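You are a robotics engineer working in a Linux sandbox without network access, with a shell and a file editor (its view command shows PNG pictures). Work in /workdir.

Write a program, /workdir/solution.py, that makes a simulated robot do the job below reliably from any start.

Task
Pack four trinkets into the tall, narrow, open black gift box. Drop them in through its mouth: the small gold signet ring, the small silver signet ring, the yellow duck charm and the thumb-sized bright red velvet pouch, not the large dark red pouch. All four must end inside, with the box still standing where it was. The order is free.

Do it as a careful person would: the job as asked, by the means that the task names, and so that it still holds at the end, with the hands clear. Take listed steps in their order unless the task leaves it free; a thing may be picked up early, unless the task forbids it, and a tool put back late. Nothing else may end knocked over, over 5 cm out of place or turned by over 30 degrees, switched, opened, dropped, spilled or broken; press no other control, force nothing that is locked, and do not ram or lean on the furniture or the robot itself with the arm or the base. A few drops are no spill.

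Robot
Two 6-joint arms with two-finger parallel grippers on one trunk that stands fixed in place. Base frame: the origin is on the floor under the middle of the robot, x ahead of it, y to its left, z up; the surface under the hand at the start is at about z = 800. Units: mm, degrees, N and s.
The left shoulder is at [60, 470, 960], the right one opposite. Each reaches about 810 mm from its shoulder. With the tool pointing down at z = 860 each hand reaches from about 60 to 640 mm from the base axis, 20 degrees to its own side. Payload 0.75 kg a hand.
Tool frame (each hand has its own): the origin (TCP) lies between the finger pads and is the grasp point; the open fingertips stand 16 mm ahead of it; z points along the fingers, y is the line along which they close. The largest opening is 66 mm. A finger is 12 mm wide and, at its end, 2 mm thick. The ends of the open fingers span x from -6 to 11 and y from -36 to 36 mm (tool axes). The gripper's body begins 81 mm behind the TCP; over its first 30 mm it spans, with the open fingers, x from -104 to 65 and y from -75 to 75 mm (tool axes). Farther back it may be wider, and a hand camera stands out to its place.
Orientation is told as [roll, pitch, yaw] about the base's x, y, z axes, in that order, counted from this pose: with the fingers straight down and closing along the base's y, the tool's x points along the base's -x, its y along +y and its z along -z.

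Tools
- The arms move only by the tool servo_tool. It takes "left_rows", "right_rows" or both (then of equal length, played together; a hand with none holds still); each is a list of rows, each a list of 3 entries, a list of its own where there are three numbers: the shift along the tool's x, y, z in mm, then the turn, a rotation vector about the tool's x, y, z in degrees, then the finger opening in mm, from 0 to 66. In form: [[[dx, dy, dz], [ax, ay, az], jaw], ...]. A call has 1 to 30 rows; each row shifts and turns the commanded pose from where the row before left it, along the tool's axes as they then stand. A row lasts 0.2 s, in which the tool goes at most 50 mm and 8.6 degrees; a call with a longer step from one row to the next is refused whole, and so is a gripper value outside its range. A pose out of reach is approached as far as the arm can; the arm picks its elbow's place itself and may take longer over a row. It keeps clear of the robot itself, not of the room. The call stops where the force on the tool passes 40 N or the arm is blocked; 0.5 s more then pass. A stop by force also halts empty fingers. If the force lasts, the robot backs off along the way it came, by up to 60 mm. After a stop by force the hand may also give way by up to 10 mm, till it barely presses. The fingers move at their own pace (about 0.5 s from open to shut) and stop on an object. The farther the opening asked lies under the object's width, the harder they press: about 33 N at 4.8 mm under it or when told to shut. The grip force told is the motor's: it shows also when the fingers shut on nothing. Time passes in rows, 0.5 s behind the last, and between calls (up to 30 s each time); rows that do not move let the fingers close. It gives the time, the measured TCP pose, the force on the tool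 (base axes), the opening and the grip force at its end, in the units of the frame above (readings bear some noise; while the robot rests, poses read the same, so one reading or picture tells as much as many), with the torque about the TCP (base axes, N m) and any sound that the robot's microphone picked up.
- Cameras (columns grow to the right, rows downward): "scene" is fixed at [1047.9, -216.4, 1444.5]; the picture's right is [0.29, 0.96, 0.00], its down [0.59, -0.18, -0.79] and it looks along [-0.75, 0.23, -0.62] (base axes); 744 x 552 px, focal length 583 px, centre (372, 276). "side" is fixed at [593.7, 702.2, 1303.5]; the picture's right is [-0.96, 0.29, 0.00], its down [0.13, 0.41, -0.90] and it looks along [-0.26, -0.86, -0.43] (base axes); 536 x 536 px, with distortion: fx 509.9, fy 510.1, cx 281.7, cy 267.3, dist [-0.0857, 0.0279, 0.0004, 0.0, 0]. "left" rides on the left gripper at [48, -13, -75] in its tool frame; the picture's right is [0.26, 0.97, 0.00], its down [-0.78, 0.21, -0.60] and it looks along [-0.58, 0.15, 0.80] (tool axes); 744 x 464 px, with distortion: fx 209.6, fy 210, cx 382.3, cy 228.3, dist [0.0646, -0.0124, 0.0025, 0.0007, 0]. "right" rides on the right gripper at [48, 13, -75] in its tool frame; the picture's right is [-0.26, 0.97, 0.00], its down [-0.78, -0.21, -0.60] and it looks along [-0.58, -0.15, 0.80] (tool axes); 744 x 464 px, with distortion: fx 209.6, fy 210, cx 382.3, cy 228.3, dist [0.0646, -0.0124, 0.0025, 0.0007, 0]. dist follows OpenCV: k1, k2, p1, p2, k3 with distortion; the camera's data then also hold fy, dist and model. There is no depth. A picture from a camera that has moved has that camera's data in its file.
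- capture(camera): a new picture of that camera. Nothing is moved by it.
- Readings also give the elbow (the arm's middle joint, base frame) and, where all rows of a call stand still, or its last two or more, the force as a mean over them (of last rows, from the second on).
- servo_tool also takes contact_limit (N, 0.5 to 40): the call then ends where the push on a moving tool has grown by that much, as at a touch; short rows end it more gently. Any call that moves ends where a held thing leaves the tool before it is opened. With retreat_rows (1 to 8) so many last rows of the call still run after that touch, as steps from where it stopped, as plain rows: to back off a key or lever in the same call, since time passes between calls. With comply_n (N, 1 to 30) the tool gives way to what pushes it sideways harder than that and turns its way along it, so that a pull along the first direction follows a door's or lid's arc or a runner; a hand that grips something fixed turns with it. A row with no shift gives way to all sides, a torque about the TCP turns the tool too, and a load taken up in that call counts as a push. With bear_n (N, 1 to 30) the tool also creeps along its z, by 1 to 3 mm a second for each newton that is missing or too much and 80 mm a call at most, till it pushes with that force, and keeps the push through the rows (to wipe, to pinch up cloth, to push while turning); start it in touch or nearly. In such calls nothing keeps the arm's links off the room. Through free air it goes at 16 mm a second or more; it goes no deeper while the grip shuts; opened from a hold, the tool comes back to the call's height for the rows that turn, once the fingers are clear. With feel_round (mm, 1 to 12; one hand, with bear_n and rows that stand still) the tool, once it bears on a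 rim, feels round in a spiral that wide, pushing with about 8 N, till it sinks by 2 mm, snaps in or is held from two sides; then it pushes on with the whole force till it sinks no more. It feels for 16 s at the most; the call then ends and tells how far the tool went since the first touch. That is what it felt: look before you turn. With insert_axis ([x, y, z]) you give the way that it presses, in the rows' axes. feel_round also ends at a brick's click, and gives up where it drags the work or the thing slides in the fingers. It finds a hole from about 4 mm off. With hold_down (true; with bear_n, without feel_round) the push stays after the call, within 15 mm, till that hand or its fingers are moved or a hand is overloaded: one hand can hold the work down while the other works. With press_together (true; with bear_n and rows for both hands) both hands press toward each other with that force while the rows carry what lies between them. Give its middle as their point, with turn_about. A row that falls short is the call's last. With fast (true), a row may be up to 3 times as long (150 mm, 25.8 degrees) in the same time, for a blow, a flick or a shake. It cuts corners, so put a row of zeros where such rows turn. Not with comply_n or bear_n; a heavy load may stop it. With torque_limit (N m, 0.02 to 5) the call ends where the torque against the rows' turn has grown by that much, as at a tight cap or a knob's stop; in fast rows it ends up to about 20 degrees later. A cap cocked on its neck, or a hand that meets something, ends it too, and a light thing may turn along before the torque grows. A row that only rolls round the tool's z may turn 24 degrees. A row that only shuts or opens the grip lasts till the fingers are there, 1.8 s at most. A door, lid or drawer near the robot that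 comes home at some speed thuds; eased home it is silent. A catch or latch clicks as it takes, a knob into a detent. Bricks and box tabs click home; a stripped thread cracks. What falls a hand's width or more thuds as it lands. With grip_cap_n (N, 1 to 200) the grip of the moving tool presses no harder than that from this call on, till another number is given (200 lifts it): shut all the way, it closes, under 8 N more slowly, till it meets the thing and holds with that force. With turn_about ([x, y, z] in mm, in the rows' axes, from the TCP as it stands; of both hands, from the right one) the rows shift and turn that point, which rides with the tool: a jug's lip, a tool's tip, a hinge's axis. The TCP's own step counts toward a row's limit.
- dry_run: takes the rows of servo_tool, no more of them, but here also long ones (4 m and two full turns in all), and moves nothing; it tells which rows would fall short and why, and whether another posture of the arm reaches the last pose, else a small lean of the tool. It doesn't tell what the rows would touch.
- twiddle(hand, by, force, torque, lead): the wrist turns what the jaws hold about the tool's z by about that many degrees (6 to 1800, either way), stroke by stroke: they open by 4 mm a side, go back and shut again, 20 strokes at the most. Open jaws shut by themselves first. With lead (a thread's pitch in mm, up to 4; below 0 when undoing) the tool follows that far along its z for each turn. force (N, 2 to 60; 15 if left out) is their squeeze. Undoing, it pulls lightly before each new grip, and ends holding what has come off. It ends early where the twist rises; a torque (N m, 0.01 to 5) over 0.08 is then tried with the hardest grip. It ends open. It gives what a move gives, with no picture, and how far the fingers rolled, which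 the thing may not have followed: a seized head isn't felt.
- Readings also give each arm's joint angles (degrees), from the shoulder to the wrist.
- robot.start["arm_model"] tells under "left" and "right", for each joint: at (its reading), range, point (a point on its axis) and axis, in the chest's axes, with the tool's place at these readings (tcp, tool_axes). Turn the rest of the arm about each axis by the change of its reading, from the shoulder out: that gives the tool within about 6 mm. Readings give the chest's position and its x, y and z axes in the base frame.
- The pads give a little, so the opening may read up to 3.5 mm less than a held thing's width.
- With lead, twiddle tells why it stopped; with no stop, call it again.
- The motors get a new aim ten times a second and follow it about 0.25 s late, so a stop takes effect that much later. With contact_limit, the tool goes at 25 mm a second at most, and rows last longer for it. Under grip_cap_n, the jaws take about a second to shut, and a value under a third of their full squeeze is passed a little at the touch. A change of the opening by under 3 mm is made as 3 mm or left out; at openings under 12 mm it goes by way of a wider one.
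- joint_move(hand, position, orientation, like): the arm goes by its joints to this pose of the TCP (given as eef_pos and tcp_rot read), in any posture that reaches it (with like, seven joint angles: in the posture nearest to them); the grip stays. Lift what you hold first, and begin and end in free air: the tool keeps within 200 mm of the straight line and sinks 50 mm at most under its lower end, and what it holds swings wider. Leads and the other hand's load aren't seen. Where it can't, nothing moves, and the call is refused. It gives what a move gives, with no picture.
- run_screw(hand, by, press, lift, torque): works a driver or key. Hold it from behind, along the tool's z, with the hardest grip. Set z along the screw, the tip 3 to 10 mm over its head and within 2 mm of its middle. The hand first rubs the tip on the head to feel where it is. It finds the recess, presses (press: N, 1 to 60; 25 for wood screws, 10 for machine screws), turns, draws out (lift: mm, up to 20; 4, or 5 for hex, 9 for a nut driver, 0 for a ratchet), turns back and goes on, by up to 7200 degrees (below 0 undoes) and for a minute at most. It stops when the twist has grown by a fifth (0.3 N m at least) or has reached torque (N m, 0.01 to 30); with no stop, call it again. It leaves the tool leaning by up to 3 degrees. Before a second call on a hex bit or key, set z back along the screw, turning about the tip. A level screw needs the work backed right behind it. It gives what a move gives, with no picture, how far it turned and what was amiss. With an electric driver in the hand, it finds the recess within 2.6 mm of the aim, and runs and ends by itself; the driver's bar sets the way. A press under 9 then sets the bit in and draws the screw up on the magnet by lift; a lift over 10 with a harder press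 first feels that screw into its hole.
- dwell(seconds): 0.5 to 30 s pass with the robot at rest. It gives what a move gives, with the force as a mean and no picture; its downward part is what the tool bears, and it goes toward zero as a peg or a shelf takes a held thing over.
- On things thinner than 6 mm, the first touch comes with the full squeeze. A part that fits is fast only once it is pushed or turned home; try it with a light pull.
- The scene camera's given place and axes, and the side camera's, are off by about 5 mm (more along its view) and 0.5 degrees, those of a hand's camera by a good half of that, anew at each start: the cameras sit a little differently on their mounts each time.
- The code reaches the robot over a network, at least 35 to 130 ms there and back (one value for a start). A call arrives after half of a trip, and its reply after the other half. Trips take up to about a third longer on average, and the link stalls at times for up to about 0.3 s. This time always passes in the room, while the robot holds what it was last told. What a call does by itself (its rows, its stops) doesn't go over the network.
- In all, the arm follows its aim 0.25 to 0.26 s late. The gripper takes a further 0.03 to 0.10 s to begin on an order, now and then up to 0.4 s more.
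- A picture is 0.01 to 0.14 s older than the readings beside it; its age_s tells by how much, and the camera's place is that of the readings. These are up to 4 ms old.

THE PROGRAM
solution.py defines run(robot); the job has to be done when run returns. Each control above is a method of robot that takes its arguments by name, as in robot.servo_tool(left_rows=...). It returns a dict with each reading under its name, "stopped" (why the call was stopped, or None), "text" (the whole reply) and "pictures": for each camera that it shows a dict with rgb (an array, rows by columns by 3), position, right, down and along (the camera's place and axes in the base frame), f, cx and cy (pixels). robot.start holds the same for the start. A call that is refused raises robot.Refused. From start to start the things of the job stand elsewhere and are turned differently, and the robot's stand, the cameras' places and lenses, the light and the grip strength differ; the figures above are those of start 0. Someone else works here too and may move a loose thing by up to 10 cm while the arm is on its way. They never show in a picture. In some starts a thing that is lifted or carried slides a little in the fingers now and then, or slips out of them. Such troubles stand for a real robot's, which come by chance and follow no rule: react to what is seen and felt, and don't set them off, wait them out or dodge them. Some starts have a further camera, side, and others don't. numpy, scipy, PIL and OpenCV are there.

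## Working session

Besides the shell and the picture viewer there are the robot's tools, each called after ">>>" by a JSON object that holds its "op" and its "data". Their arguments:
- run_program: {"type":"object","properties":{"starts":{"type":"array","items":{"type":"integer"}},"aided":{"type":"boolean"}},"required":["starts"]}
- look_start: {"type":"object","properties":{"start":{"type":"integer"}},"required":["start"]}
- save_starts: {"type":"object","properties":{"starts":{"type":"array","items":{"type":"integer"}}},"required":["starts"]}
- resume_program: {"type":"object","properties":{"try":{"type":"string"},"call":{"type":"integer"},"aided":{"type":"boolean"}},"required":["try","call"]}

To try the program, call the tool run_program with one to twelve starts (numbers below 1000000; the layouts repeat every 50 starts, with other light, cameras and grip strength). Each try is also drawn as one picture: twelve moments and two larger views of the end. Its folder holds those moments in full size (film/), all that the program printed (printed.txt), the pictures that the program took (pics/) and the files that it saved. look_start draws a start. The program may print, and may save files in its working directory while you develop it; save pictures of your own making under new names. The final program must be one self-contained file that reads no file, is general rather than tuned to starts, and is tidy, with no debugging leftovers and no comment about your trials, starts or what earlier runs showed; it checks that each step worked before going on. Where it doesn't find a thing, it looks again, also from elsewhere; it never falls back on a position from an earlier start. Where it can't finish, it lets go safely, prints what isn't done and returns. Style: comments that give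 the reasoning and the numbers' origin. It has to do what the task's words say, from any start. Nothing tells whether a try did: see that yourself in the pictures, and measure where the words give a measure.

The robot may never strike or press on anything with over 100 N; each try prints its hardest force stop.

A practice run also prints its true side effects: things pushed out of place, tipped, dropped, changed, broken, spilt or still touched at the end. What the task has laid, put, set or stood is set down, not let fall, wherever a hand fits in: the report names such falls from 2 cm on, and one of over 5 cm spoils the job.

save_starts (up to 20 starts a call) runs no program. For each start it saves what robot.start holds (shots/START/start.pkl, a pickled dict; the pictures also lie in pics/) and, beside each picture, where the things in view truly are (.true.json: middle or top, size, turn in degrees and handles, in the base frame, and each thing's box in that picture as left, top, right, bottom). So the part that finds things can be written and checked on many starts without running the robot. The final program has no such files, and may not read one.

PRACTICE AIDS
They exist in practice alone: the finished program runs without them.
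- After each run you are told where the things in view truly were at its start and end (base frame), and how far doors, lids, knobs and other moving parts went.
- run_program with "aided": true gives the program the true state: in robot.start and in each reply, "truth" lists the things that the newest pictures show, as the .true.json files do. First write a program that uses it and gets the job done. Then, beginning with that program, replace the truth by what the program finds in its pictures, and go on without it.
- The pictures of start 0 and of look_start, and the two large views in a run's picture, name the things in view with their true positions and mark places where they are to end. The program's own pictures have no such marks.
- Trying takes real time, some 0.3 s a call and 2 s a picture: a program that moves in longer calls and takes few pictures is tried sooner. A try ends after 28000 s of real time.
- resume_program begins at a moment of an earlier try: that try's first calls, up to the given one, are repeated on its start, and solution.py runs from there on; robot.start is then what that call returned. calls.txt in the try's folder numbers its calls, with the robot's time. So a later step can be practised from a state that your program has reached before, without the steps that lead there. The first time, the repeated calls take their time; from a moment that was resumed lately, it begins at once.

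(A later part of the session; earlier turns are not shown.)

```bash
cd /workdir; cat dev/hooks.py; cat tools/asm.py; wc -l parts/*.py
```

```text
# ======== development hooks (not part of the final file)
import pickle as _pk, time as _time
np.set_printoptions(precision=1, suppress=True, linewidth=220)
_KIND={'signet ring':'ring','duck charm':'duck','velvet bead pouch':'pouch','tall gift box':'box'}
_LOG=[]; _EV=[]; _N=[0]
_TXT=[]; _P=print
def _print(*a): _TXT.append(' '.join(map(str,a)))
def print(*a): _print('>>',*a); _P(*a)
class _Spy:
    def __init__(s, robot): s._r=robot; s.start=robot.start; s.Refused=robot.Refused; s.truth=robot.start.get('truth')
    def __getattr__(s, name):
        f=getattr(s._r,name)
        def call(**k):
            r=f(**k); _N[0]+=1
            e={a:b for a,b in r.items() if a!='pictures'}
            e['pictures']={c:{a:b for a,b in p.items() if a!='rgb'} for c,p in (r.get('pictures') or {}).items()}
            _LOG.append((name,k,e))
            if r.get('truth'): s.truth=r['truth']
            if name!='capture':
                extra=[l for l in r['text'].split('\n') if not l.startswith(('left','right','chest','clock','truth','stops so far'))]
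                if r.get('stopped') or extra: print('   !!',_N[0],name,r.get('stopped'),extra)
            return r
        return call
_look=World.look
def _look2(w,camera,picture=None):
    _EV.append(('look',_N[0],camera,{h:(a.jaw,a.opening) for h,a in w.arms.items()},{t.name:t.state for t in w.trinkets},w.robot.truth))
    t0=_time.process_time(); v=_look(w,camera,picture); s=''
    for t in [w.box]+w.trinkets:
        if t.seen_in is v:
            s+=f' {t.name.replace(" ring","")}{w.belief[t.name][:2]}'
            tr=[x for x in (w.robot.truth or []) if _KIND.get(x['name'])==t.kind]
            if tr: s+='e%.1f'%min(apart(x['centre'],w.spot(t)) for x in tr)
    _print(f' look {_N[0]:3d} {camera:5s} {_time.process_time()-t0:.1f}s',s)
    return v
World.look=_look2
_go=Arm.go
def _go2(a,place,axes,*r,**k):
    q0=a.joints.copy(); ok=_go(a,place,axes,*r,**k); _EV.append(('go',_N[0],a.hand,q0,a.joints.copy(),a.aim.copy(),a.way.copy(),ok)); p,R=a.pose(); e=_LOG[-1][2]
    _print(f' go   {_N[0]:3d} {a.hand:5s} to',place,'err',p-place,'tip %.1f'%((PAD@R.T)[:,2].min()+p[2]-800),'q',a.joints.round(),'sag',a.sag,'F',np.round(e[a.hand+'_wrist_force']),'op',a.opening)
    return ok
Arm.go=_go2
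_sj=Arm.set_jaw
def _sj2(a,j):
    _sj(a,j); e=_LOG[-1][2]; p,R=a.pose(); _print(f' jaw  {_N[0]:3d} {a.hand} {j:.1f} ->',a.opening,e[a.hand+'_gripper_force'],'at',p,'t',e['clock'])
Arm.set_jaw=_sj2
_pg=plan_grip
def plan_grip(arm,kind,*r,**k):
    t0=_time.process_time(); c,ax=_pg(arm,kind,*r,**k)
    _print(f' plan_grip {arm.hand} {kind} cost {c:.1f}', '' if ax is None else 'yaw %.0f lean %.0f'%(np.degrees(np.arctan2(-ax[0,1],ax[1,1])),np.degrees(np.arcsin(-ax[2,0]))),f'{_time.process_time()-t0:.1f}s'); return c,ax
_pd=plan_drop
def plan_drop(arm,*r,**k):
    c,ax=_pd(arm,*r,**k)
    _print(f' plan_drop {arm.hand} cost {c:.1f}', '' if ax is None else 'yaw %.0f lean %.0f'%(np.degrees(np.arctan2(-ax[0,1],ax[1,1])),np.degrees(np.arcsin(-ax[2,0])))); return c,ax
_run=run
def run(robot):
    try: _run(_Spy(robot))
    finally:
        open('trace.txt','w').write('\n'.join(_TXT))
        st={a:b for a,b in robot.start.items()}
        _pk.dump((st,_LOG,_EV),open('log.pkl','wb'))
if 'noside' in _FAULTS:
    _init=_Spy.__init__
    def _init2(s,robot):
        _init(s,robot); s.start=dict(robot.start); s.start['pictures']={c:p for c,p in robot.start['pictures'].items() if c!='side'}
    _Spy.__init__=_init2
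if 'relay' in _FAULTS:
    _deliver=Job.deliver; _ways=Job.ways_to_box; _RELAYED=set(); _NOW=[None]
    def _deliver2(j,t): _NOW[0]=t; _deliver(j,t)
    def _ways2(j,arm,load,gr):
        d,r=_ways(j,arm,load,gr); t=_NOW[0]
        if t.state=='held' and t.name not in _RELAYED and r<np.inf: _RELAYED.add(t.name); return np.inf,r
        return d,r
    Job.deliver,Job.ways_to_box=_deliver2,_ways2
if 'slip' in _FAULTS:
    _drop=Job.drop; _SLIPPED=set()
    def _drop2(j,t):
        if t.name not in _SLIPPED:
            _SLIPPED.add(t.name); a=t.arm; p,R=a.pose(); f=np.random.default_rng(int(abs(p[0])*1000)).uniform(0,1.0)
            ax=plan_drop(a,j.box,t.load,t.gripped)[1]; q=drop_place(j.box,t.load,ax,OVER_RIM)
            a.go(p+f*(q-p),R@turn(f*turn_between(R,ax))); a.set_jaw(40); a.set_jaw(0)
            raise Setback(f'INJECTED slip of {t.name} {apart(a.pose()[0],j.box):.0f} from box')
        _drop(j,t)
    Job.drop=_drop2
if 'edge' in _FAULTS:
    _init=_Spy.__init__; _jinit=Job.__init__
    def _init3(s,robot):
        _init(s,robot); pics={}
        for c in ('scene','side','left','right'): r=robot.capture(camera=c); pics[c]=r['pictures'][c]
        s.start=dict(r); s.start['pictures']=pics; s.start['arm_model']={'left': {'point': [[60.0, 470.0, -48.1], [60.0, 470.0, 0.0], [60.0, 470.0, 0.0], [131.0, 344.6, 269.8], [228.9, 171.4, 290.5], [277.9, 84.9, 300.9], [277.2, 86.1, 196.2]], 'tcp': [276.7, 87.1, 101.2]}, 'right': {'point': [[60.0, -470.0, -48.0], [60.0, -470.0, 0.0], [60.0, -470.0, 0.0], [128.4, -387.3, 286.4], [253.5, -235.9, 324.0], [316.1, -160.2, 342.8], [315.5, -161.1, 238.1]], 'tcp': [315.0, -162.0, 143.1]}}
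        s.start['arm_model']={h:{k:np.array(v) for k,v in m.items()} for h,m in s.start['arm_model'].items()}
    def _jinit2(j,robot):
        _jinit(j,robot)
        for t in j.world.trinkets: t.state='packed'
        t=j.world.trinkets[1]; j.world.lose(t,[363,180,900]); t.tries=1
    _Spy.__init__=_init3; Job.__init__=_jinit2
    _YAW=[float(f[3:]) for f in _FAULTS if f.startswith('yaw')]
    if _YAW:
        _pg2=plan_grip
        def plan_grip(arm,kind,spot,box,clutter,across=None):
            y=hand_axes(_YAW[0],0)[:,1]
            return _pg2(arm,kind,spot,box,clutter,lambda axes:(100*(1-abs(axes[:,1]@y)) if kind=='hoop' else 0))
import glob,types,sys
def source(dev=False): return ''.join(open(f).read() for f in sorted(glob.glob('/workdir/parts/p*.py')))+(f'\n_FAULTS={sys.argv[2:]!r}\n'+open('/workdir/dev/hooks.py').read() if dev else '')
def module(dev=False):
    open('/tmp/sol_asm.py','w').write(source(dev))
    m=types.ModuleType('sol'); m.__file__='/tmp/sol_asm.py'; exec(compile(source(dev),'/tmp/sol_asm.py','exec'),m.__dict__); return m
if __name__=='__main__': open('/workdir/solution.py','w').write(source('dev' in sys.argv))
  146 parts/p1_geo.py
  295 parts/p2_view.py
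   39 parts/p3_kin.py
   54 parts/p4_belief.py
  114 parts/p5_arm.py
  253 parts/p6_world.py
  136 parts/p7_plan.py
  326 parts/p8_job.py
 1363 total
```

```bash
cd /workdir; cat parts/p1_geo.py parts/p2_view.py
```

```text
"""Packs two signet rings, a duck charm and a small red pouch into a tall, narrow gift box.

The arms' readings are off by some degrees and the cameras' by some millimetres, which is more
than a ring allows. So every picture feeds one Kalman filter over the errors of arms and cameras
and the places of the things, and a hand goes down in stages, with a look from its own camera
at each. A trinket that has been moved, missed or dropped is looked for and tried again.

Units are mm, degrees and N, in the robot's base frame unless other axes are named.
"""
import functools
import itertools

import cv2
import numpy as np
from scipy import ndimage
from scipy.optimize import least_squares
from scipy.spatial.transform import Rotation

HANDS = ("left", "right")
UP = np.array([0.0, 0.0, 1.0])
SPOKES = np.array([[np.cos(a), np.sin(a), 0] for a in np.radians(np.arange(0, 360, 15))])
# The bench's height, and the part of it in x and y that lies between the arms and within their reach.
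TABLE = 800.0
ZONE = ((150.0, 790.0), (-410.0, 410.0))

# Sizes: box 60 x 60 x 75, ring 22 across, duck 19 x 16 x 34, small pouch 27 x 23 x 37.
BOX_HALF, BOX_HEIGHT = 30.0, 75.0
BOX_SIZE = np.array([BOX_HALF, BOX_HALF, BOX_HEIGHT / 2])
# The box's corners and the middles of its edges, in units of BOX_SIZE from its centre.
BOX_FRAME = np.array([p for p in itertools.product((-1, 0, 1), repeat=3) if np.abs(p).sum() > 1])
# To the middle line of the band.
RING_RADIUS = 9.4
# Height over the bench of the point that stands for a thing: band, duck's body, pouch's middle, box's foot.
# A "hoop" is a ring that stands on its edge; it is seen as one with its shadow, so at half its middle's height.
MIDDLE = {"ring": 3.0, "hoop": 6.0, "duck": 8.0, "pouch": 18.0, "box": 0.0}
# Standard deviations of a newly found thing's x, y, z and fourth number (see placed).
VAGUE = {"ring": [60, 60, 0.5, 3], "hoop": [60, 60, 3, 1], "duck": [60, 60, 1.5, 1], "pouch": [60, 60, 3, 1],
         "box": [60, 60, 0.3, 20]}

# A sighting's merit is about the share of the thing's shape that the picture bears out. From SURE on it
# finds a thing; rings and the box need more, as the bench holds other round and black things.
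SURE = {"ring": 0.6, "hoop": 0.85, "duck": 0.5, "pouch": 0.5, "box": 0.68}
# The most that a patch cut by a finger gets: enough to follow a known thing, not to find one.
DOUBTFUL = 0.3

# Heights over the bench, in a grip, of the fingertips and of the thing's widest girth.
TIP_LIFT = {"ring": 0.0, "hoop": 0.0, "duck": 1.0, "pouch": 8.0}
GIRTH = {"ring": 2.0, "hoop": 6.0, "duck": 8.0, "pouch": 16.0}
# The opening on the way down leaves about 10 mm at each side of the thing, or 5 mm in a tight place.
JAW = {"ring": 42.0, "hoop": 50.0, "duck": 42.0, "pouch": 50.0}
NARROW_JAW = {"ring": 34.0, "hoop": 40.0, "duck": 29.0, "pouch": 37.0}
# Under half the full squeeze, and ample for a few grams.
GRIP = 15.0
# The fingertips travel at twice the height of the box and the jars, since a long move can sag by 25 mm.
HOVER, OVER_RIM = 150.0, 65.0
# A pose costs about 1 for each mild drawback; passing a thing to the other arm is worth many of those.
RELAY_COST = 12.0


# ---------------------------------------------------------------- geometry

def turn(vector):
    """Rotation matrix of a rotation vector in degrees."""
    return cv2.Rodrigues(np.radians(np.asarray(vector, float)))[0]


def turn_between(first, second):
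    """Rotation vector in degrees, in the axes of first, that leads to second."""
    return Rotation.from_matrix(first.T @ second).as_rotvec(degrees=True)


def unit(vectors):
    return vectors / np.linalg.norm(vectors, axis=-1, keepdims=True)


def apart(a, b):
    """Distance in the plane of the table."""
    return float(np.hypot(a[0] - b[0], a[1] - b[1]))


def in_zone(p):
    """Whether points lie over the part of the bench that is searched."""
    return ((p[..., 0] > ZONE[0][0]) & (p[..., 0] < ZONE[0][1])
            & (p[..., 1] > ZONE[1][0]) & (p[..., 1] < ZONE[1][1]))


def disc(radius):
    """A round brush for morphology, radius in pixels."""
    size = 2 * max(1, int(round(radius))) + 1
    return cv2.getStructuringElement(cv2.MORPH_ELLIPSE, (size, size))


class Lens:
    """A camera's inner geometry, with the ray and the solid angle of each pixel."""

    def __init__(self, picture):
        self.height, self.width = picture["rgb"].shape[:2]
        self.focal = np.array([picture["f"], picture.get("fy", picture["f"])], float)
        self.centre = np.array([picture["cx"], picture["cy"]], float)
        self.dist = np.zeros(5)
        told = np.ravel(picture.get("dist", []))[:5]
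        self.dist[:len(told)] = told
        pixels = np.dstack(np.meshgrid(np.arange(self.width), np.arange(self.height)))
        flat = (pixels - self.centre) / self.focal
        # The distortion is mild, so a fixed-point iteration undoes it.
        ideal = flat.copy()
        for _ in range(12):
            ideal += flat - self.distort(ideal)
        self.rays = unit(np.dstack([ideal, np.ones(ideal.shape[:2])]))
        self.solid = np.linalg.norm(np.cross(np.gradient(self.rays, axis=0),
                                             np.gradient(self.rays, axis=1)), axis=2)
        self.widest = 1.1 * np.linalg.norm(ideal, axis=2).max()

    def distort(self, ideal):
        """OpenCV's lens model."""
        k1, k2, p1, p2, k3 = self.dist
        x, y = ideal[..., 0], ideal[..., 1]
        rr = x * x + y * y
        gain = 1 + rr * (k1 + rr * (k2 + rr * k3))
        return np.stack([x * gain + 2 * p1 * x * y + p2 * (rr + 2 * x * x),
                         y * gain + 2 * p2 * x * y + p1 * (rr + 2 * y * y)], -1)

    def pixel(self, points):
        """Pixels of points in the camera's axes; what lies out of view stays out of it."""
        ideal = points[..., :2] / np.maximum(points[..., 2:], 1e-3)
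        spread = np.linalg.norm(ideal, axis=-1, keepdims=True)
        ideal = ideal * np.minimum(1.0, self.widest / np.maximum(spread, 1e-9))
        return self.distort(ideal) * self.focal + self.centre


def sample(image, pixels, outside=0.0):
    """Bilinear look-up of a one-channel picture at any array of pixels."""
    return ndimage.map_coordinates(image, [pixels[..., 1], pixels[..., 0]], np.float32,
                                   order=1, cval=outside)


def camera_pose(picture):
    """Place and axes as told, the rounded axes made orthonormal."""
    axes = np.array([picture["right"], picture["down"], picture["along"]], float).T
    return np.array(picture["position"], float), Rotation.from_matrix(axes).as_matrix()


def tool_pose(reading, hand):
    """Place and axes as read; the angles count from the pose with the fingers straight down."""
    turned = Rotation.from_euler("xyz", reading[hand + "_tcp_rot"], degrees=True).as_matrix()
    return np.array(reading[hand + "_eef_pos"], float), turned @ np.diag([-1.0, 1.0, -1.0])


# ---------------------------------------------------------------- pictures

class Sighting:
    """Points of a thing (own axes), and the pixels that they were seen at along some normals."""

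    def __init__(self, spot, merit, points, normals, pixels, noise):
        self.spot, self.merit = spot, merit
        self.points, self.normals, self.pixels, self.noise = points, normals, pixels, noise
        # Along its longest line, by as much as that is longer than it is broad.
        self.stretch = np.zeros(3)


def placed(kind, spot, points):
    """A thing's own points in the base frame. spot is x, y, z and the box's yaw or a ring's oversize in %."""
    return spot[:3] + (points @ turn([0, 0, spot[3]]).T if kind == "box" else points * (1 + spot[3] / 100))


def thin_lines(grey, window):
    """Contrast against a median over so many pixels, which wipes out thin lines and keeps broad edges."""
    ground = cv2.medianBlur(np.uint8(np.clip(grey * 180, 0, 255)), window) / np.float32(180)
    return abs(grey - ground) / np.maximum(ground, 0.25)


def finger_outline(opening, side):
    """Corners of one finger in tool axes: a 9 mm tip that widens to 57 x 26 mm, 68 mm back."""
    sections = [(16, -2, 7, 0, 2), (-24, -16, 20, 3, 20), (-40, -21, 25, 4, 26),
                (-52, -25, 33, 5, 27), (-70, -18, 26, 5, 27)]
    return np.array([[[x, side * (opening / 2 + y), z] for x in (x0, x1) for y in (y0, y1)]
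                     for z, x0, x1, y0, y1 in sections], float)


class View:
    """One picture, sorted into colour classes, with the camera's best known pose."""

    def __init__(self, camera, lens, rgb):
        self.camera, self.lens = camera, lens
        self.rgb = cv2.GaussianBlur(rgb.astype(np.float32), (0, 0), 0.7) + 1
        # Blue weighs most: gold stands out least in red.
        self.grey = self.rgb @ np.float32([0.2, 0.3, 0.5])
        self.hidden = np.zeros(self.grey.shape, bool)
        self.place = self.axes = self.joints = self.tcp = self.tool = None

    def pixel(self, points):
        return self.lens.pixel((points - self.place) @ self.axes)

    def hand_pixel(self, points):
        """Pixels of points in the axes of the tool that carries this camera."""
        return self.pixel(self.tcp + points @ self.tool.T)

    def on_level(self, rays, height):
        """Where rays in the camera's axes meet a level; rays that rise end far away."""
        rays = rays @ self.axes.T
        return self.place + rays * (height - self.place[2]) / np.minimum(rays[..., 2:], -1e-3)

    def scale(self, point):
        """Pixels per mm at a point."""
        return self.lens.focal[0] / max(20.0, (point - self.place) @ self.axes[:, 2])

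    def hide(self, pixels, margin):
        """Marks the convex hull of these pixels as covered by the hand."""
        patch = np.zeros(self.grey.shape, np.uint8)
        cv2.fillConvexPoly(patch, cv2.convexHull(np.int32(pixels.reshape(-1, 2))), 1)
        self.hidden |= cv2.dilate(patch, disc(margin)) > 0

    def sort_colours(self):
        """Colours count against the bench top, which takes out exposure and colour cast."""
        bench = in_zone(self.on_level(self.lens.rays, TABLE)) & ~self.hidden
        if bench.sum() < 2000:
            bench = np.ones_like(bench)
        lit = np.percentile(self.grey[bench], 85)
        toned = np.log(self.rgb / np.median(self.rgb[bench & (self.grey > 0.6 * lit)], axis=0))
        red, yellow = toned[..., 0] - toned[..., 1], toned[..., 1] - toned[..., 2]
        self.grey = self.grey / lit
        # In these log ratios a shadow on the bench reaches 0.25, the duck and the pouch
        # about 1.1. The box has at most 0.27 of the bench's brightness, a shadow over 0.35.
        plain = (abs(red - 0.08) < 0.24) & (abs(yellow - 0.08) < 0.24)
        self.bench = plain & (self.grey > 0.3)
        # Close to the box or the fingers a shadow is darker still.
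        self.shaded = plain & (self.grey > 0.2) & ~self.hidden
        self.dark = self.grey < 0.33
        # The pouch is crimson (yellow about -0.17), the pliers' handles scarlet (+0.04): neighbours vote.
        reddish = (red > 0.6) & (self.rgb[..., 0] > 0.12 * lit)
        self.marked = {"duck": (yellow > 0.6) & (abs(red - 0.2) < 0.3) & (self.grey > 0.1),
                       "pouch": reddish & (cv2.blur(reddish * (yellow + 0.03), (7, 7)) < 0),
                       "hoop": cv2.morphologyEx(np.uint8(thin_lines(self.grey, 21) > 0.15), cv2.MORPH_CLOSE,
                                                disc(3)) > 0}

    def share(self, mask, pixels, outside=0.0):
        """How much of each pixel, from 0 to 1, belongs to a mask."""
        return sample(mask.view(np.uint8), pixels, outside)

    def dark_edges(self, pixels, along, inside, reach, slide=0):
        """Steps from dark to bright, sought across model edges: (found, normals, pixels).

        With slide, the whole model is first shifted by up to so many pixels to where it fits best.
        """
        normals = unit(along - pixels)[:, ::-1] * [1, -1]
        normals *= np.sign(((pixels - inside) * normals).sum(1, keepdims=True))
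        shifted = pixels + np.mgrid[-slide:slide + 1, -slide:slide + 1].reshape(2, -1).T[:, None]
        within, without = (sample(self.grey, shifted + side * normals, 1.0) for side in (-2, 2))
        pixels = shifted[np.clip(1 - within / without, 0, 0.6).sum(1).argmax()]
        # An edge is the steepest rise over 2 pixels, if 3 pixels inside it is about half as bright as outside.
        steps = np.arange(-reach - 3, reach + 3.01, 0.25)
        levels = sample(self.grey, pixels[:, None] + normals[:, None] * steps[:, None], np.nan)
        dark, bright = levels[:, :-24], levels[:, 24:]
        rise = np.nan_to_num(levels[:, 16:-8] - levels[:, 8:-16]) * (dark < 0.55 * bright)
        best, rows = rise.argmax(1), np.arange(len(pixels))
        found = (rise[rows, best] > 0.08) & (best > 0) & (best < rise.shape[1] - 1)
        return found, normals, pixels + normals * steps[best + 12, None]

    # -- rings

    def rings(self, known):
        """Thin circles of a ring's size on the bench; the known places are tried in any case."""
        xs, ys = (np.arange(low, high + 1.0) for low, high in ZONE)
        grid = np.stack(np.meshgrid(xs, ys, TABLE + MIDDLE["ring"], indexing="ij"), -1)[:, :, 0]
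        pixels = self.pixel(grid)
        # The map has 1 mm cells, so the window is four times as wide as the band.
        marks = np.minimum(thin_lines(sample(self.grey, pixels), 13), 0.25)
        marks *= 1 - self.share(self.hidden, pixels, 1.0)
        # A 3 mm band against its surroundings, in three sizes, as the camera's height is in doubt.
        radius = np.hypot(*np.mgrid[-20:21, -20:21])
        sizes, scores = (0.87, 1.0, 1.15), []
        for size in sizes:
            off = abs(radius - size * RING_RADIUS)
            band, beside = off < 1.5, (off > 4) & (off < 7)
            scores.append(cv2.filter2D(marks, -1, band / band.sum() - beside / beside.sum()))
        top = np.max(scores, axis=0)
        peaks = np.argwhere((top == cv2.dilate(top, disc(10))) & (top > 0.012))
        peaks = sorted(map(tuple, peaks), key=lambda at: -top[at])[:60]
        starts = [(i, j, sizes[np.argmax([score[i, j] for score in scores])]) for i, j in peaks]
        starts += [(*np.int32(np.rint(spot - grid[0, 0]))[:2], 1.0) for spot in known if in_zone(spot)]
        # A ring lies by itself or beside the box, unlike a rivet or the eye of a pendant.
        plain = np.pad((marks < 0.12) * self.share(self.bench | self.dark | self.hidden, pixels, 1.0), 20)
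        found = []
        for i, j, size in starts:
            # Below half a pixel per mm the band is too thin to tell from specks.
            ring = self.scale(grid[i, j]) > 0.5 and self.ring_at(grid[i, j], RING_RADIUS * size)
            if ring and all(apart(ring.spot, other.spot) > 8 for other in found):
                ring.merit *= plain[i:i + 41, j:j + 41][radius > 17].mean() ** 2
                found.append(ring)
        return found

    def band(self, centre, radius):
        """Along each spoke: whether both ends are bench, whether a band crosses it, where, how strongly."""
        steps = np.linspace(0.4, 1.7, 40)
        pixels = self.pixel(centre + SPOKES[:, None] * (radius * steps)[:, None])
        levels = sample(self.grey, pixels)
        inner, outer = levels[:, :3].mean(1), levels[:, -3:].mean(1)
        ground = inner[:, None] + np.outer(outer - inner, np.linspace(0, 1, len(steps)))
        marks = (abs(levels - ground) / np.maximum(ground, 0.2))[:, 6:-10]
        bare = self.share(self.shaded, pixels[:, [0, -1]]).min(1) > 0.5
        contrast = marks.max(1)
        # A shadow's edge leaves a mark too, but a weaker one than the step that it makes.
        crossed = bare & (contrast > np.maximum(0.06, 0.7 * abs(outer - inner) / (outer + 0.01)))
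        weights = np.maximum(marks - 0.4 * contrast[:, None], 1e-6)
        return bare, crossed, radius * (weights @ steps[6:-10]) / weights.sum(1), contrast

    def ring_at(self, centre, radius):
        """Fits a circle to the band's middle line."""
        for _ in range(3):
            _, good, radii, contrast = self.band(centre, radius)
            # Of the 24 spokes, the signet, highlights and shadows may spoil a third.
            if good.sum() < 15:
                return None
            terms, trust = np.c_[SPOKES[:, :2], np.ones(len(SPOKES))], good * 1.0
            for _ in range(4):
                fit = np.linalg.lstsq(terms * trust[:, None], radii * trust, rcond=None)[0]
                misfit = abs(terms @ fit - radii)
                trust = good / np.sqrt(1 + (misfit / 0.4) ** 2)
            centre, radius = centre + [fit[0], fit[1], 0], fit[2]
            if not 0.7 < radius / RING_RADIUS < 1.35:
                return None
        round_share = np.mean(good & (misfit < 0.13 * radius))
        if round_share < 0.55:
            return None
        pixels = self.pixel(centre + radius * SPOKES[::3])
        merit = (round_share * min(4 * np.median(contrast[good]), 1.0)
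                 * np.exp(-((radius / RING_RADIUS - 1) / 0.3) ** 2))
        return Sighting(centre, merit, RING_RADIUS * SPOKES[::3], unit(pixels - self.pixel(centre)), pixels,
                        0.4 + 0.2 * self.scale(centre))

    # -- duck, pouch and hoop

    def blobs(self, kind):
        """Patches of the duck's yellow, the pouch's red or a hoop's lines that have its size and lie alone."""
        mask = cv2.morphologyEx(np.uint8(self.marked[kind] & ~self.hidden), cv2.MORPH_CLOSE, disc(1))
        _, labels, stats, middles = cv2.connectedComponentsWithStats(mask)
        found = []
        for label in 1 + np.argsort(-stats[1:, 4]):
            left, top, width, height, area = stats[label]
            if area < 20 or not (0 < left < self.lens.width - width and 0 < top < self.lens.height - height):
                continue
            # A lesser patch close to a found one is a part of it, like the bead on the duck.
            if any(apart(middles[label], blob.pixels[0]) < 35 * self.scale(blob.spot) for blob in found):
                continue
            crop = np.s_[max(top - 12, 0):top + height + 12, max(left - 12, 0):left + width + 12]
            blob = self.blob_at(kind, crop, ndimage.binary_fill_holes(labels[crop] == label))
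            if blob:
                found.append(blob)
        return found

    def blob_at(self, kind, crop, patch):
        """Measures a patch in mm at the distance where it would lie on the bench; a Sighting or None."""
        rays, solid = self.lens.rays[crop], self.lens.solid[crop]
        # The duck's body is a ball under a thin star and a bead: its thickest part is its middle.
        depth = cv2.distanceTransform(np.uint8(patch), cv2.DIST_L2, 5)
        core = depth > 0.6 * depth.max() if kind == "duck" else patch
        ray = unit(solid[core] @ rays[core])
        spot = self.on_level(ray, TABLE + MIDDLE[kind])
        if not in_zone(spot):
            return None
        distance = np.linalg.norm(spot - self.place)
        area = solid[patch].sum() * distance ** 2
        spread, lines = np.linalg.eigh(np.cov(rays[patch].T * distance, aweights=solid[patch]))
        breadth, length = 4 * np.sqrt(np.maximum(spread[1:], 1e-6))
        fullness = area / (np.pi / 4 * breadth * length)
        # Area from end on to side on, and length, with room to spare; larger things of the colour stay out.
        least, most, longest = {"duck": (80, 480, 48), "pouch": (330, 1500, 58), "hoop": (100, 750, 48)}[kind]
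        if not (least < area < most and length < min(longest, 3 * breadth) and fullness > 0.45):
            return None
        # Around it there is the bench, or in part a finger or the box; what is packed has only the box.
        fringe = cv2.dilate(np.uint8(patch), disc(6)) > cv2.dilate(np.uint8(patch), disc(3))
        free = fringe & ~self.hidden[crop] & (self.bench[crop] | ~self.dark[crop])
        cut = 1 - free.sum() / fringe.sum()
        if cut > 0.7 or self.bench[crop][free].mean() < 0.4:
            return None
        pixel = self.lens.pixel(ray)
        # From above, the star cuts into the duck's patch; the pouch's is always full. A hoop is darker
        # than the bench, which is evenly lit all round it, unlike at the corner of a thing or a shadow.
        low, high = np.percentile(self.grey[crop][fringe & ~self.hidden[crop]], [3, 97])
        merit = self.bench[crop][free].mean() * {"duck": min(fullness / 0.8, 1.0), "pouch": fullness ** 3,
                                                 "hoop": low / high * (self.grey[crop][patch].mean() < low)}[kind]
        if self.hidden[crop][fringe].any():
            merit = min(merit, DOUBTFUL)
        # Being partly covered shifts a patch's middle, and so does a hoop's shadow: those count for less.
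        blob = Sighting(spot, merit, np.zeros((2, 3)), np.eye(2), np.array([pixel, pixel]),
                        0.5 + ((4.0 if kind == "hoop" else 1.2) + 15 * cut) * self.scale(spot))
        blob.stretch = (length - breadth) * self.axes @ lines[:, 2]
        return blob

    # -- box

    def boxes(self, centre, span, yaws):
        """Boxes within span of centre: the places that are dark within and have the bench around."""
        xs, ys = (np.arange(c - s, c + s + 1.0, 5.0) for c, s in zip(centre, span))
        feet = np.stack(np.meshgrid(xs, ys, TABLE), -1).reshape(-1, 3)
        core = self.pixel(feet[:, None] + BOX_SIZE * UP + 15 * np.r_[np.eye(3), -np.eye(3)])
        feet = feet[self.share(self.dark & ~self.hidden, core).mean(1) > 0.6]
        guesses = []
        for yaw in yaws if len(feet) else ():
            inner, outer = (self.pixel(feet[:, None] + (BOX_FRAME * (BOX_SIZE + grow) + BOX_SIZE * UP)
                                       @ turn([0, 0, yaw]).T) for grow in (-5, 5))
            scores = (self.share(self.dark | self.hidden, inner, 1.0).mean(1) ** 3
                      * self.share(self.bench & ~self.dark & ~self.hidden, outer).mean(1))
            guesses += [(scores[i], np.r_[feet[i], yaw]) for i in np.flatnonzero(scores > 0.15)]
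        starts = []
        for _, guess in sorted(guesses, key=lambda pair: -pair[0])[:300]:
            if len(starts) < 8 and all(np.linalg.norm(guess - start) > 20 for start in starts):
                starts.append(guess)
        return [box for box in map(self.box_at, starts) if box]

    def box_edges(self, spot, reach):
        """The outline lies between a face that looks at the camera and one that doesn't.

        Gives its points (own axes), and the picture's edges within reach mm of them.
        """
        middle = spot[:3] + BOX_SIZE * UP
        eye = (self.place - middle) @ turn([0, 0, spot[3]])
        edges = [edge for edge in BOX_FRAME if np.abs(edge).sum() == 2 and (edge * eye > BOX_SIZE).sum() == 1]
        points, along = (np.array([(edge + (part + on) * (edge == 0) + UP) * BOX_SIZE for edge in edges
                                   for part in np.linspace(-0.8, 0.8, 6)]) for on in (0, 0.01))
        found, normals, pixels = self.dark_edges(
            self.pixel(placed("box", spot, points)), self.pixel(placed("box", spot, along)),
            self.pixel(middle), 2 + reach * self.scale(middle))
        return points, found & (self.share(self.hidden, pixels, 1.0) < 0.5), normals, pixels

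    def box_at(self, spot):
        """Fits the box's outline from spot on. The merit is the share of it that then lies on an edge."""
        for reach in (8, 5, 3):
            points, found, normals, pixels = self.box_edges(spot, reach)
            if found.sum() < 10:
                return None
            noise = 0.7 + self.scale(spot[:3] + BOX_SIZE * UP)

            def misfit(change):
                moved = placed("box", spot + np.insert(change, 2, 0), points)
                return np.r_[((self.pixel(moved) - pixels) * normals).sum(1)[found] / noise, change / 10]

            fit = least_squares(misfit, np.zeros(3), loss="cauchy", max_nfev=8)
            spot = spot + np.insert(fit.x, 2, 0)
        merit = np.exp(-fit.fun[:-3] ** 2 / 2).sum() / len(points)
        return Sighting(spot, merit, points[found], normals[found], pixels[found], 1.8)
```

```bash
cd /workdir; cat parts/p3_kin.py parts/p4_belief.py parts/p5_arm.py parts/p7_plan.py
```

```text
# ---------------------------------------------------------------- kinematics

class Linkage:
    """One arm as waist, shoulder, elbow, forearm roll, wrist and tool roll, in degrees.

    All six at zero stand the arm straight up; shoulder, elbow and wrist bend it outward.
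    """

    def __init__(self, start, hand):
        model = start["arm_model"][hand]
        points = np.array(model["point"], float)
        self.shoulder = start["chest position"] + points[1] @ np.array(start["chest axes"])
        self.upper = np.linalg.norm(points[3] - points[1])
        self.fore = np.linalg.norm(points[5] - points[3])
        self.hand = np.linalg.norm(model["tcp"] - points[5])

    def pose(self, joints):
        """The tool's place and axes."""
        waist, shoulder, elbow, roll, wrist, spin = joints
        upper = turn([0, 0, waist]) @ turn([0, shoulder, 0])
        fore = upper @ turn([0, elbow, 0])
        axes = fore @ turn([0, 0, roll]) @ turn([0, wrist, 0]) @ turn([0, 0, spin])
        return self.shoulder + self.upper * upper[:, 2] + self.fore * fore[:, 2] + self.hand * axes[:, 2], axes

    def joints(self, place, axes):
        """The elbow-up posture for a pose; beyond reach, the stretched one."""
        to_wrist = place - self.hand * axes[:, 2] - self.shoulder
        level = np.hypot(to_wrist[0], to_wrist[1])
        bend = (to_wrist @ to_wrist - self.upper ** 2 - self.fore ** 2) / (2 * self.upper * self.fore)
        elbow = np.arccos(np.clip(bend, -1, 1))
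        shoulder = np.arctan2(level, to_wrist[2]) - np.arctan2(
            self.fore * np.sin(elbow), self.upper + self.fore * np.cos(elbow))
        waist, shoulder, elbow = np.degrees([np.arctan2(to_wrist[1], to_wrist[0]), shoulder, elbow])
        rest = (turn([0, 0, waist]) @ turn([0, shoulder + elbow, 0])).T @ axes
        roll, wrist, spin = np.degrees([np.arctan2(rest[1, 2], rest[0, 2]), np.arccos(np.clip(rest[2, 2], -1, 1)),
                                        np.arctan2(rest[2, 1], -rest[2, 0])])
        return np.array([waist, shoulder, elbow, roll, wrist, spin])


# ---------------------------------------------------------------- estimation

class Belief:
    """Kalman filter over named groups of unknowns: errors of arms and cameras, places of things."""

    def __init__(self):
        self.mean, self.cov, self.where = np.zeros(0), np.zeros((0, 0)), {}

    def __getitem__(self, name):
        return self.mean[self.where[name]]

    def reset(self, name, value, sigma):
        """Starts a group anew, with no ties to the others."""
        if name not in self.where:
            self.where[name] = len(self.mean) + np.arange(len(sigma))
            self.mean, self.cov = np.pad(self.mean, (0, len(sigma))), np.pad(self.cov, (0, len(sigma)))
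        at = self.where[name]
        self.mean[at] = value
        self.cov[at, :] = self.cov[:, at] = 0
        self.loosen(name, sigma)

    def loosen(self, name, sigma):
        """Lets a group drift by so much."""
        self.cov[self.where[name], self.where[name]] += np.square(sigma)

    def fuse(self, names, misfit, gate):
        """Takes in a measurement unless its chi-square passes gate; tells whether it did.

        misfit() gives its residuals, in standard deviations, at the present mean.
        """
        prior = self.mean.copy()
        for _ in range(3):
            now = misfit()
            slope = np.zeros((len(now), len(prior)))
            for i in np.concatenate([self.where[name] for name in names]):
                self.mean[i] += 0.01
                slope[:, i] = (misfit() - now) / 0.01
                self.mean[i] -= 0.01
            wanted = slope @ (self.mean - prior) - now
            noise = np.ones(len(now))
            for _ in range(4):
                gain = np.linalg.solve(slope @ self.cov @ slope.T + np.diag(noise), slope @ self.cov).T
                step = gain @ wanted
                # Cauchy weights: a stray edge point counts for little.
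                noise = 1 + (slope @ step - wanted) ** 2
            self.mean = prior + step
        if step @ np.linalg.solve(self.cov, step) + 2 * np.percentile(noise - 1, 70) > gate:
            self.mean = prior
            return False
        self.cov = self.cov - gain @ slope @ self.cov
        self.cov = (self.cov + self.cov.T) / 2
        return True


# ---------------------------------------------------------------- arms

class Setback(Exception):
    """A step did not work; the thing in question is tried anew."""


class Arm:
    """Brings the joints to given readings, and knows from the belief where the tool then truly is."""

    # Half the band in which friction holds each joint, in degrees: half its lost motion on turning back.
    SLACK = np.array([0.12, 1.15, 0.37, 0.1, 0.25, 0.1])
    # For less than this a joint is not turned back: crossing the band is less exact than that.
    TURN_BACK = np.array([0.1, 0.5, 0.3, 0.3, 0.3, 0.5])

    def __init__(self, robot, hand, belief):
        self.robot, self.hand, self.belief = robot, hand, belief
        self.links = Linkage(robot.start, hand)
        self.side = np.sign(self.links.shoulder[1])
        self.read(robot.start)
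        self.jaw = 66.0
        # Per joint: the angle last commanded, how far its load holds it off that, and its last direction.
        self.aim, self.sag, self.way = self.joints.copy(), np.zeros(6), np.zeros(6)
        self.parked = False
        # Orientations in which this hand has got stuck with the trinket at hand.
        self.shunned = []
        # Errors of the six joint readings (2 to 6 degrees at the tool), and of the shoulder's place and lean.
        belief.reset(hand, 0, [1.5, 1.2, 1.5, 3.5, 2.0, 3.5, 4, 4, 4, 0.5, 0.5])

    def read(self, reply):
        self.joints = self.links.joints(*tool_pose(reply, self.hand))
        self.opening = reply[self.hand + "_opening"]

    def pose(self, joints=None):
        """The tool's true place and axes at these readings, or at the present ones."""
        error = self.belief[self.hand]
        place, axes = self.links.pose((self.joints if joints is None else joints) + error[:6])
        lean, shoulder = turn([error[9], error[10], 0]), self.links.shoulder
        return shoulder + error[6:9] + lean @ (place - shoulder), lean @ axes

    def solve(self, place, axes):
        """The readings at which the tool truly has this pose."""
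        error = self.belief[self.hand]
        lean, shoulder = turn([error[9], error[10], 0]), self.links.shoulder
        return self.links.joints(shoulder + (place - shoulder - error[6:9]) @ lean, lean.T @ axes) - error[:6]

    def play(self, rows, **options):
        reply = self.robot.servo_tool(**{self.hand + "_rows": rows}, **options)
        self.read(reply)
        return reply

    def rows(self, aims):
        """servo_tool's rows from each set of joint angles to the next."""
        poses = [self.links.pose(aim) for aim in aims]
        return [[((place - before) @ was).tolist(), turn_between(was, axes).tolist(), self.jaw]
                for (before, was), (place, axes) in zip(poses, poses[1:])]

    def go(self, place, axes, pace=25.0, learn=True):
        """Moves all joints in step, the tool by pace mm a row.

        Each joint is aimed past its goal by what it lagged last time, and one that
        turns back first crosses its friction band, so that all start together.
        """
        goal = self.solve(place, axes)
        needed = ((goal - self.joints) * self.way > 0) | (abs(goal - self.joints) > self.TURN_BACK)
        way = np.where(needed, np.sign(goal - self.joints), self.way)
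        first = self.aim + (way - self.way) * self.SLACK
        last = np.where(needed, goal + self.sag + way * self.SLACK, self.aim)
        # A row may turn by 8.6 degrees and a call have 30 rows; two of them let the arm settle.
        trial = np.array([row[:2] for row in self.rows(np.linspace(first, last, 9))])
        count = int(np.ceil(8 * (np.linalg.norm(trial, axis=2) / [pace, 7.0]).max())) + 1
        rows = self.rows([self.aim, *np.linspace(first, last, count + 1)])
        for begin in range(0, len(rows), 27):
            reply = self.play(rows[begin:begin + 27] + self.rest(2))
            self.way, self.parked = way, False
            if reply["stopped"] or "out of reach" in reply["text"]:
                # Standing still lets fingers that have lost their load shut.
                self.play(self.rest(6))
                self.aim = self.joints + self.sag + way * self.SLACK
                raise Setback(f"the {self.hand} arm stopped short: {reply['stopped'] or 'out of reach'}")
        self.aim = last
        if learn:
            self.sag = self.aim - self.joints - way * self.SLACK

    def ease(self, place, axes):
        """Goes in ever shorter legs, so that each makes good what the one before missed."""
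        for share in (0.55, 0.7, 1.0):
            here = self.pose()[0]
            self.go(here + share * (place - here), axes, 10)

    def rest(self, count):
        return [[[0, 0, 0], [0, 0, 0], self.jaw]] * count

    def set_jaw(self, jaw):
        """Six still rows give the fingers the second that they take under a grip cap."""
        self.jaw = float(np.clip(jaw, 0, 66))
        self.play(self.rest(6), grip_cap_n=GRIP)

    def holds(self):
        """Fingers shut on nothing read under 1 mm."""
        return self.jaw == 0 and self.opening > 2

    def park(self):
        """To its own side and high up, out of the other arm's way, looking at the bench."""
        if self.parked:
            return
        place, yaw, lean = np.array([330.0, 330.0 * self.side, 1080.0]), -35.0 * self.side, 15.0
        axes = hand_axes(yaw, lean)
        self.go(place, axes)
        # joint_move takes an absolute pose, which makes the dead-reckoned aim exact again.
        self.aim = self.links.joints(place, axes)
        self.read(self.robot.joint_move(hand=self.hand, position=place.tolist(), orientation=[0, -lean, yaw]))
        self.way, self.sag, self.parked = np.zeros(6), self.aim - self.joints, True


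# ---------------------------------------------------------------- choosing poses

def hand_axes(yaw, lean):
    """Fingers level with each other, leaning from straight down toward yaw, away from the camera."""
    return turn([0, 0, yaw]) @ turn([0, -lean, 0]) @ np.diag([-1.0, 1.0, -1.0])


def block(*spans):
    """Points on the faces of a block, 13 mm apart at most."""
    grid = np.stack(np.meshgrid(*(np.linspace(a, b, int((b - a) / 13) + 2) for a, b in spans)), -1)
    grid = grid.reshape(-1, 3)
    return grid[((grid == grid.min(0)) | (grid == grid.max(0))).any(1)]


# Rail, hand camera, the housing opposite it, and wrist, in tool axes.
BODY = np.concatenate([block((-30, 36), (-75, 75), (-110, -81)), block((36, 65), (-25, 25), (-110, -72)),
                       block((-104, -30), (-25, 25), (-140, -97)), block((-35, 35), (-35, 35), (-200, -110))])
# The face of a fingertip: 9 mm wide at its end, 16 mm ahead of the TCP.
PAD = np.array([[2.6 + across * (4.6 + 0.34 * back), 0, 16 - back]
                for back in np.arange(0.0, 25.0) for across in np.linspace(-1, 1, 11)])
ORIENTATIONS = [(lean, hand_axes(yaw, lean)) for yaw in range(-180, 180, 5) for lean in range(-45, 60, 4)]


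@functools.lru_cache
def hand_points(opening):
    """Points of the hand's body and along the edges of both fingers, closest near the tips."""
    sections = np.concatenate([finger_outline(opening, side) for side in (-1, 1)], axis=1)
    return np.concatenate([BODY] + [np.linspace(a, b, 11 if i == 0 else 3).reshape(-1, 3)
                                    for i, (a, b) in enumerate(zip(sections, sections[1:]))])


def lowest_tip(place, axes):
    return place[2] + (PAD @ axes[2]).min()


def way_out(axes):
    """The way in and out, per mm of height. It leans half as much as the hand, which keeps its end in view."""
    return (UP - axes[:, 2]) / (1 - axes[2, 2])


def grip_place(kind, spot, axes, height=0.0):
    """The TCP for a grip, or height above it on the way in.

    The part of the pads that is level with the thing's widest girth is centred on it.
    """
    pad = PAD @ axes.T
    table = pad[:, 2].min() - TIP_LIFT[kind]
    level = pad[abs(pad[:, 2] - table - GIRTH[kind]) < 2.5].mean(0)
    return np.array([spot[0] - level[0], spot[1] - level[1], TABLE - table]) + way_out(axes) * height


def drop_place(box, load, axes, height):
    """The TCP that has the load (tool axes) over the box's middle, the tips height above the rim."""
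    return np.r_[(box[:3] - axes @ load)[:2], TABLE + BOX_HEIGHT + height - (PAD @ axes.T)[:, 2].min()]


def off_box(box, points):
    """Distance of points from the box."""
    local = abs((points - box[:3]) @ turn([0, 0, box[3]]))
    outside = np.linalg.norm(np.maximum(local[..., :2] - BOX_HALF, 0), axis=-1)
    return np.hypot(outside, np.maximum(points[..., 2] - TABLE - BOX_HEIGHT, 0))


def strain(joints):
    """Cost of a posture: infinite near the joints' ends, and rising as the arm stretches."""
    _, shoulder, elbow, roll, wrist, spin = joints
    # The shoulder ends at 81 degrees; elbow and wrist lose a direction of motion when they are straight.
    if not (-25 < shoulder < 79 and 15 < elbow < 135 and abs(roll) < 100 and 14 < wrist < 118 and abs(spin) < 165):
        return np.inf
    # With the elbow bent by under 30 degrees, the joints' friction can read as the 40 N that stop a move.
    return ((max(0, 45 - elbow) / 12) ** 2 + (max(0, 30 - elbow) / 3) ** 2 + (max(0, shoulder - 75) / 2) ** 2
            + (max(0, 30 - wrist) / 12) ** 2 + (roll / 60) ** 2 + (spin / 110) ** 2)


def effort(arm, place, axes, back):
    """Cost of coming to a pose from place + back: the worse posture of the two.

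    It costs more within about 25 degrees of each shunned orientation.
    """
    return (max(strain(arm.solve(place, axes)), strain(arm.solve(place + back, axes)))
            + sum(2 * np.exp((np.sum(axes * was) - 3) / 0.2) for was in arm.shunned))


def cheapest(options, extra=lambda option: 0.0):
    """The (cost, option) that is cheapest once the costly extra(option) is added; (inf, None) if none will do."""
    best = np.inf, None
    for cost, option in sorted(options, key=lambda pair: pair[0]):
        if cost >= best[0]:
            break
        cost += extra(option)
        if cost < best[0]:
            best = cost, option
    return best


def crowding(kind, spot, axes, box, clutter):
    """(cost, opening) of the way in past the box, the clutter and the bench."""
    places = np.array([grip_place(kind, spot, axes, height) for height in (0, 25, 50)])
    above = places[0, 2] + (BODY @ axes[2]).min() - TABLE
    ways = [(np.inf, JAW[kind])]
    # Narrow fingers may brush the thing, which is as bad as a 10 mm gap to the box.
    for opening, risk in ((JAW[kind], 0), (NARROW_JAW[kind], 6)):
        points = places[:, None] + hand_points(opening) @ axes.T
        room = off_box(box, points).min()
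        # The hand is placed to about 5 mm, so each 5 mm that a 20 mm gap lacks weighs more than the last.
        if room > 2 and above > 8:
            ways.append((risk + (max(0, 22 - room) / 5) ** 2 + (max(0, 20 - clutter(points).min()) / 5) ** 2
                         + (max(0, 25 - above) / 8) ** 2, opening))
    return min(ways)


def plan_grip(arm, kind, spot, box, clutter, across=lambda axes: 0.0):
    """(cost, axes) of the best grip at spot; across(axes) adds a cost of the closing line's own."""
    return cheapest([(effort(arm, grip_place(kind, spot, axes), axes, HOVER * way_out(axes))
                      + (lean / 25) ** 2 + across(axes), axes) for lean, axes in ORIENTATIONS],
                    lambda axes: crowding(kind, spot, axes, box, clutter)[0])


def plan_view(arm, spot):
    """(place, axes) from which the hand camera sees spot clear of the fingers, 230 mm away; or None."""
    toward, poses = spot - arm.links.shoulder, []
    for lean in range(10, 60, 5):
        axes = hand_axes(np.degrees(np.arctan2(toward[1], toward[0])), lean)
        place = np.r_[spot[:2], TABLE] - axes @ [30, 0, 150]
        place[2] = max(place[2], TABLE + HOVER + 10)
        poses.append((strain(arm.solve(place, axes)) + (lean / 25) ** 2, (place, axes)))
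    return cheapest(poses)[1]


def plan_drop(arm, box, load, gripped):
    """(cost, axes) of the best pose over the box; it keeps the load about as level as it was gripped."""
    # A lean toward the camera would put the box behind the fingers and their load.
    return cheapest([(effort(arm, drop_place(box, load, axes, 0), axes, OVER_RIM * UP) + (lean / 30) ** 2
                      + 2 * np.sum((axes[2] - gripped[2]) ** 2), axes) for lean, axes in ORIENTATIONS if lean > 0])
```

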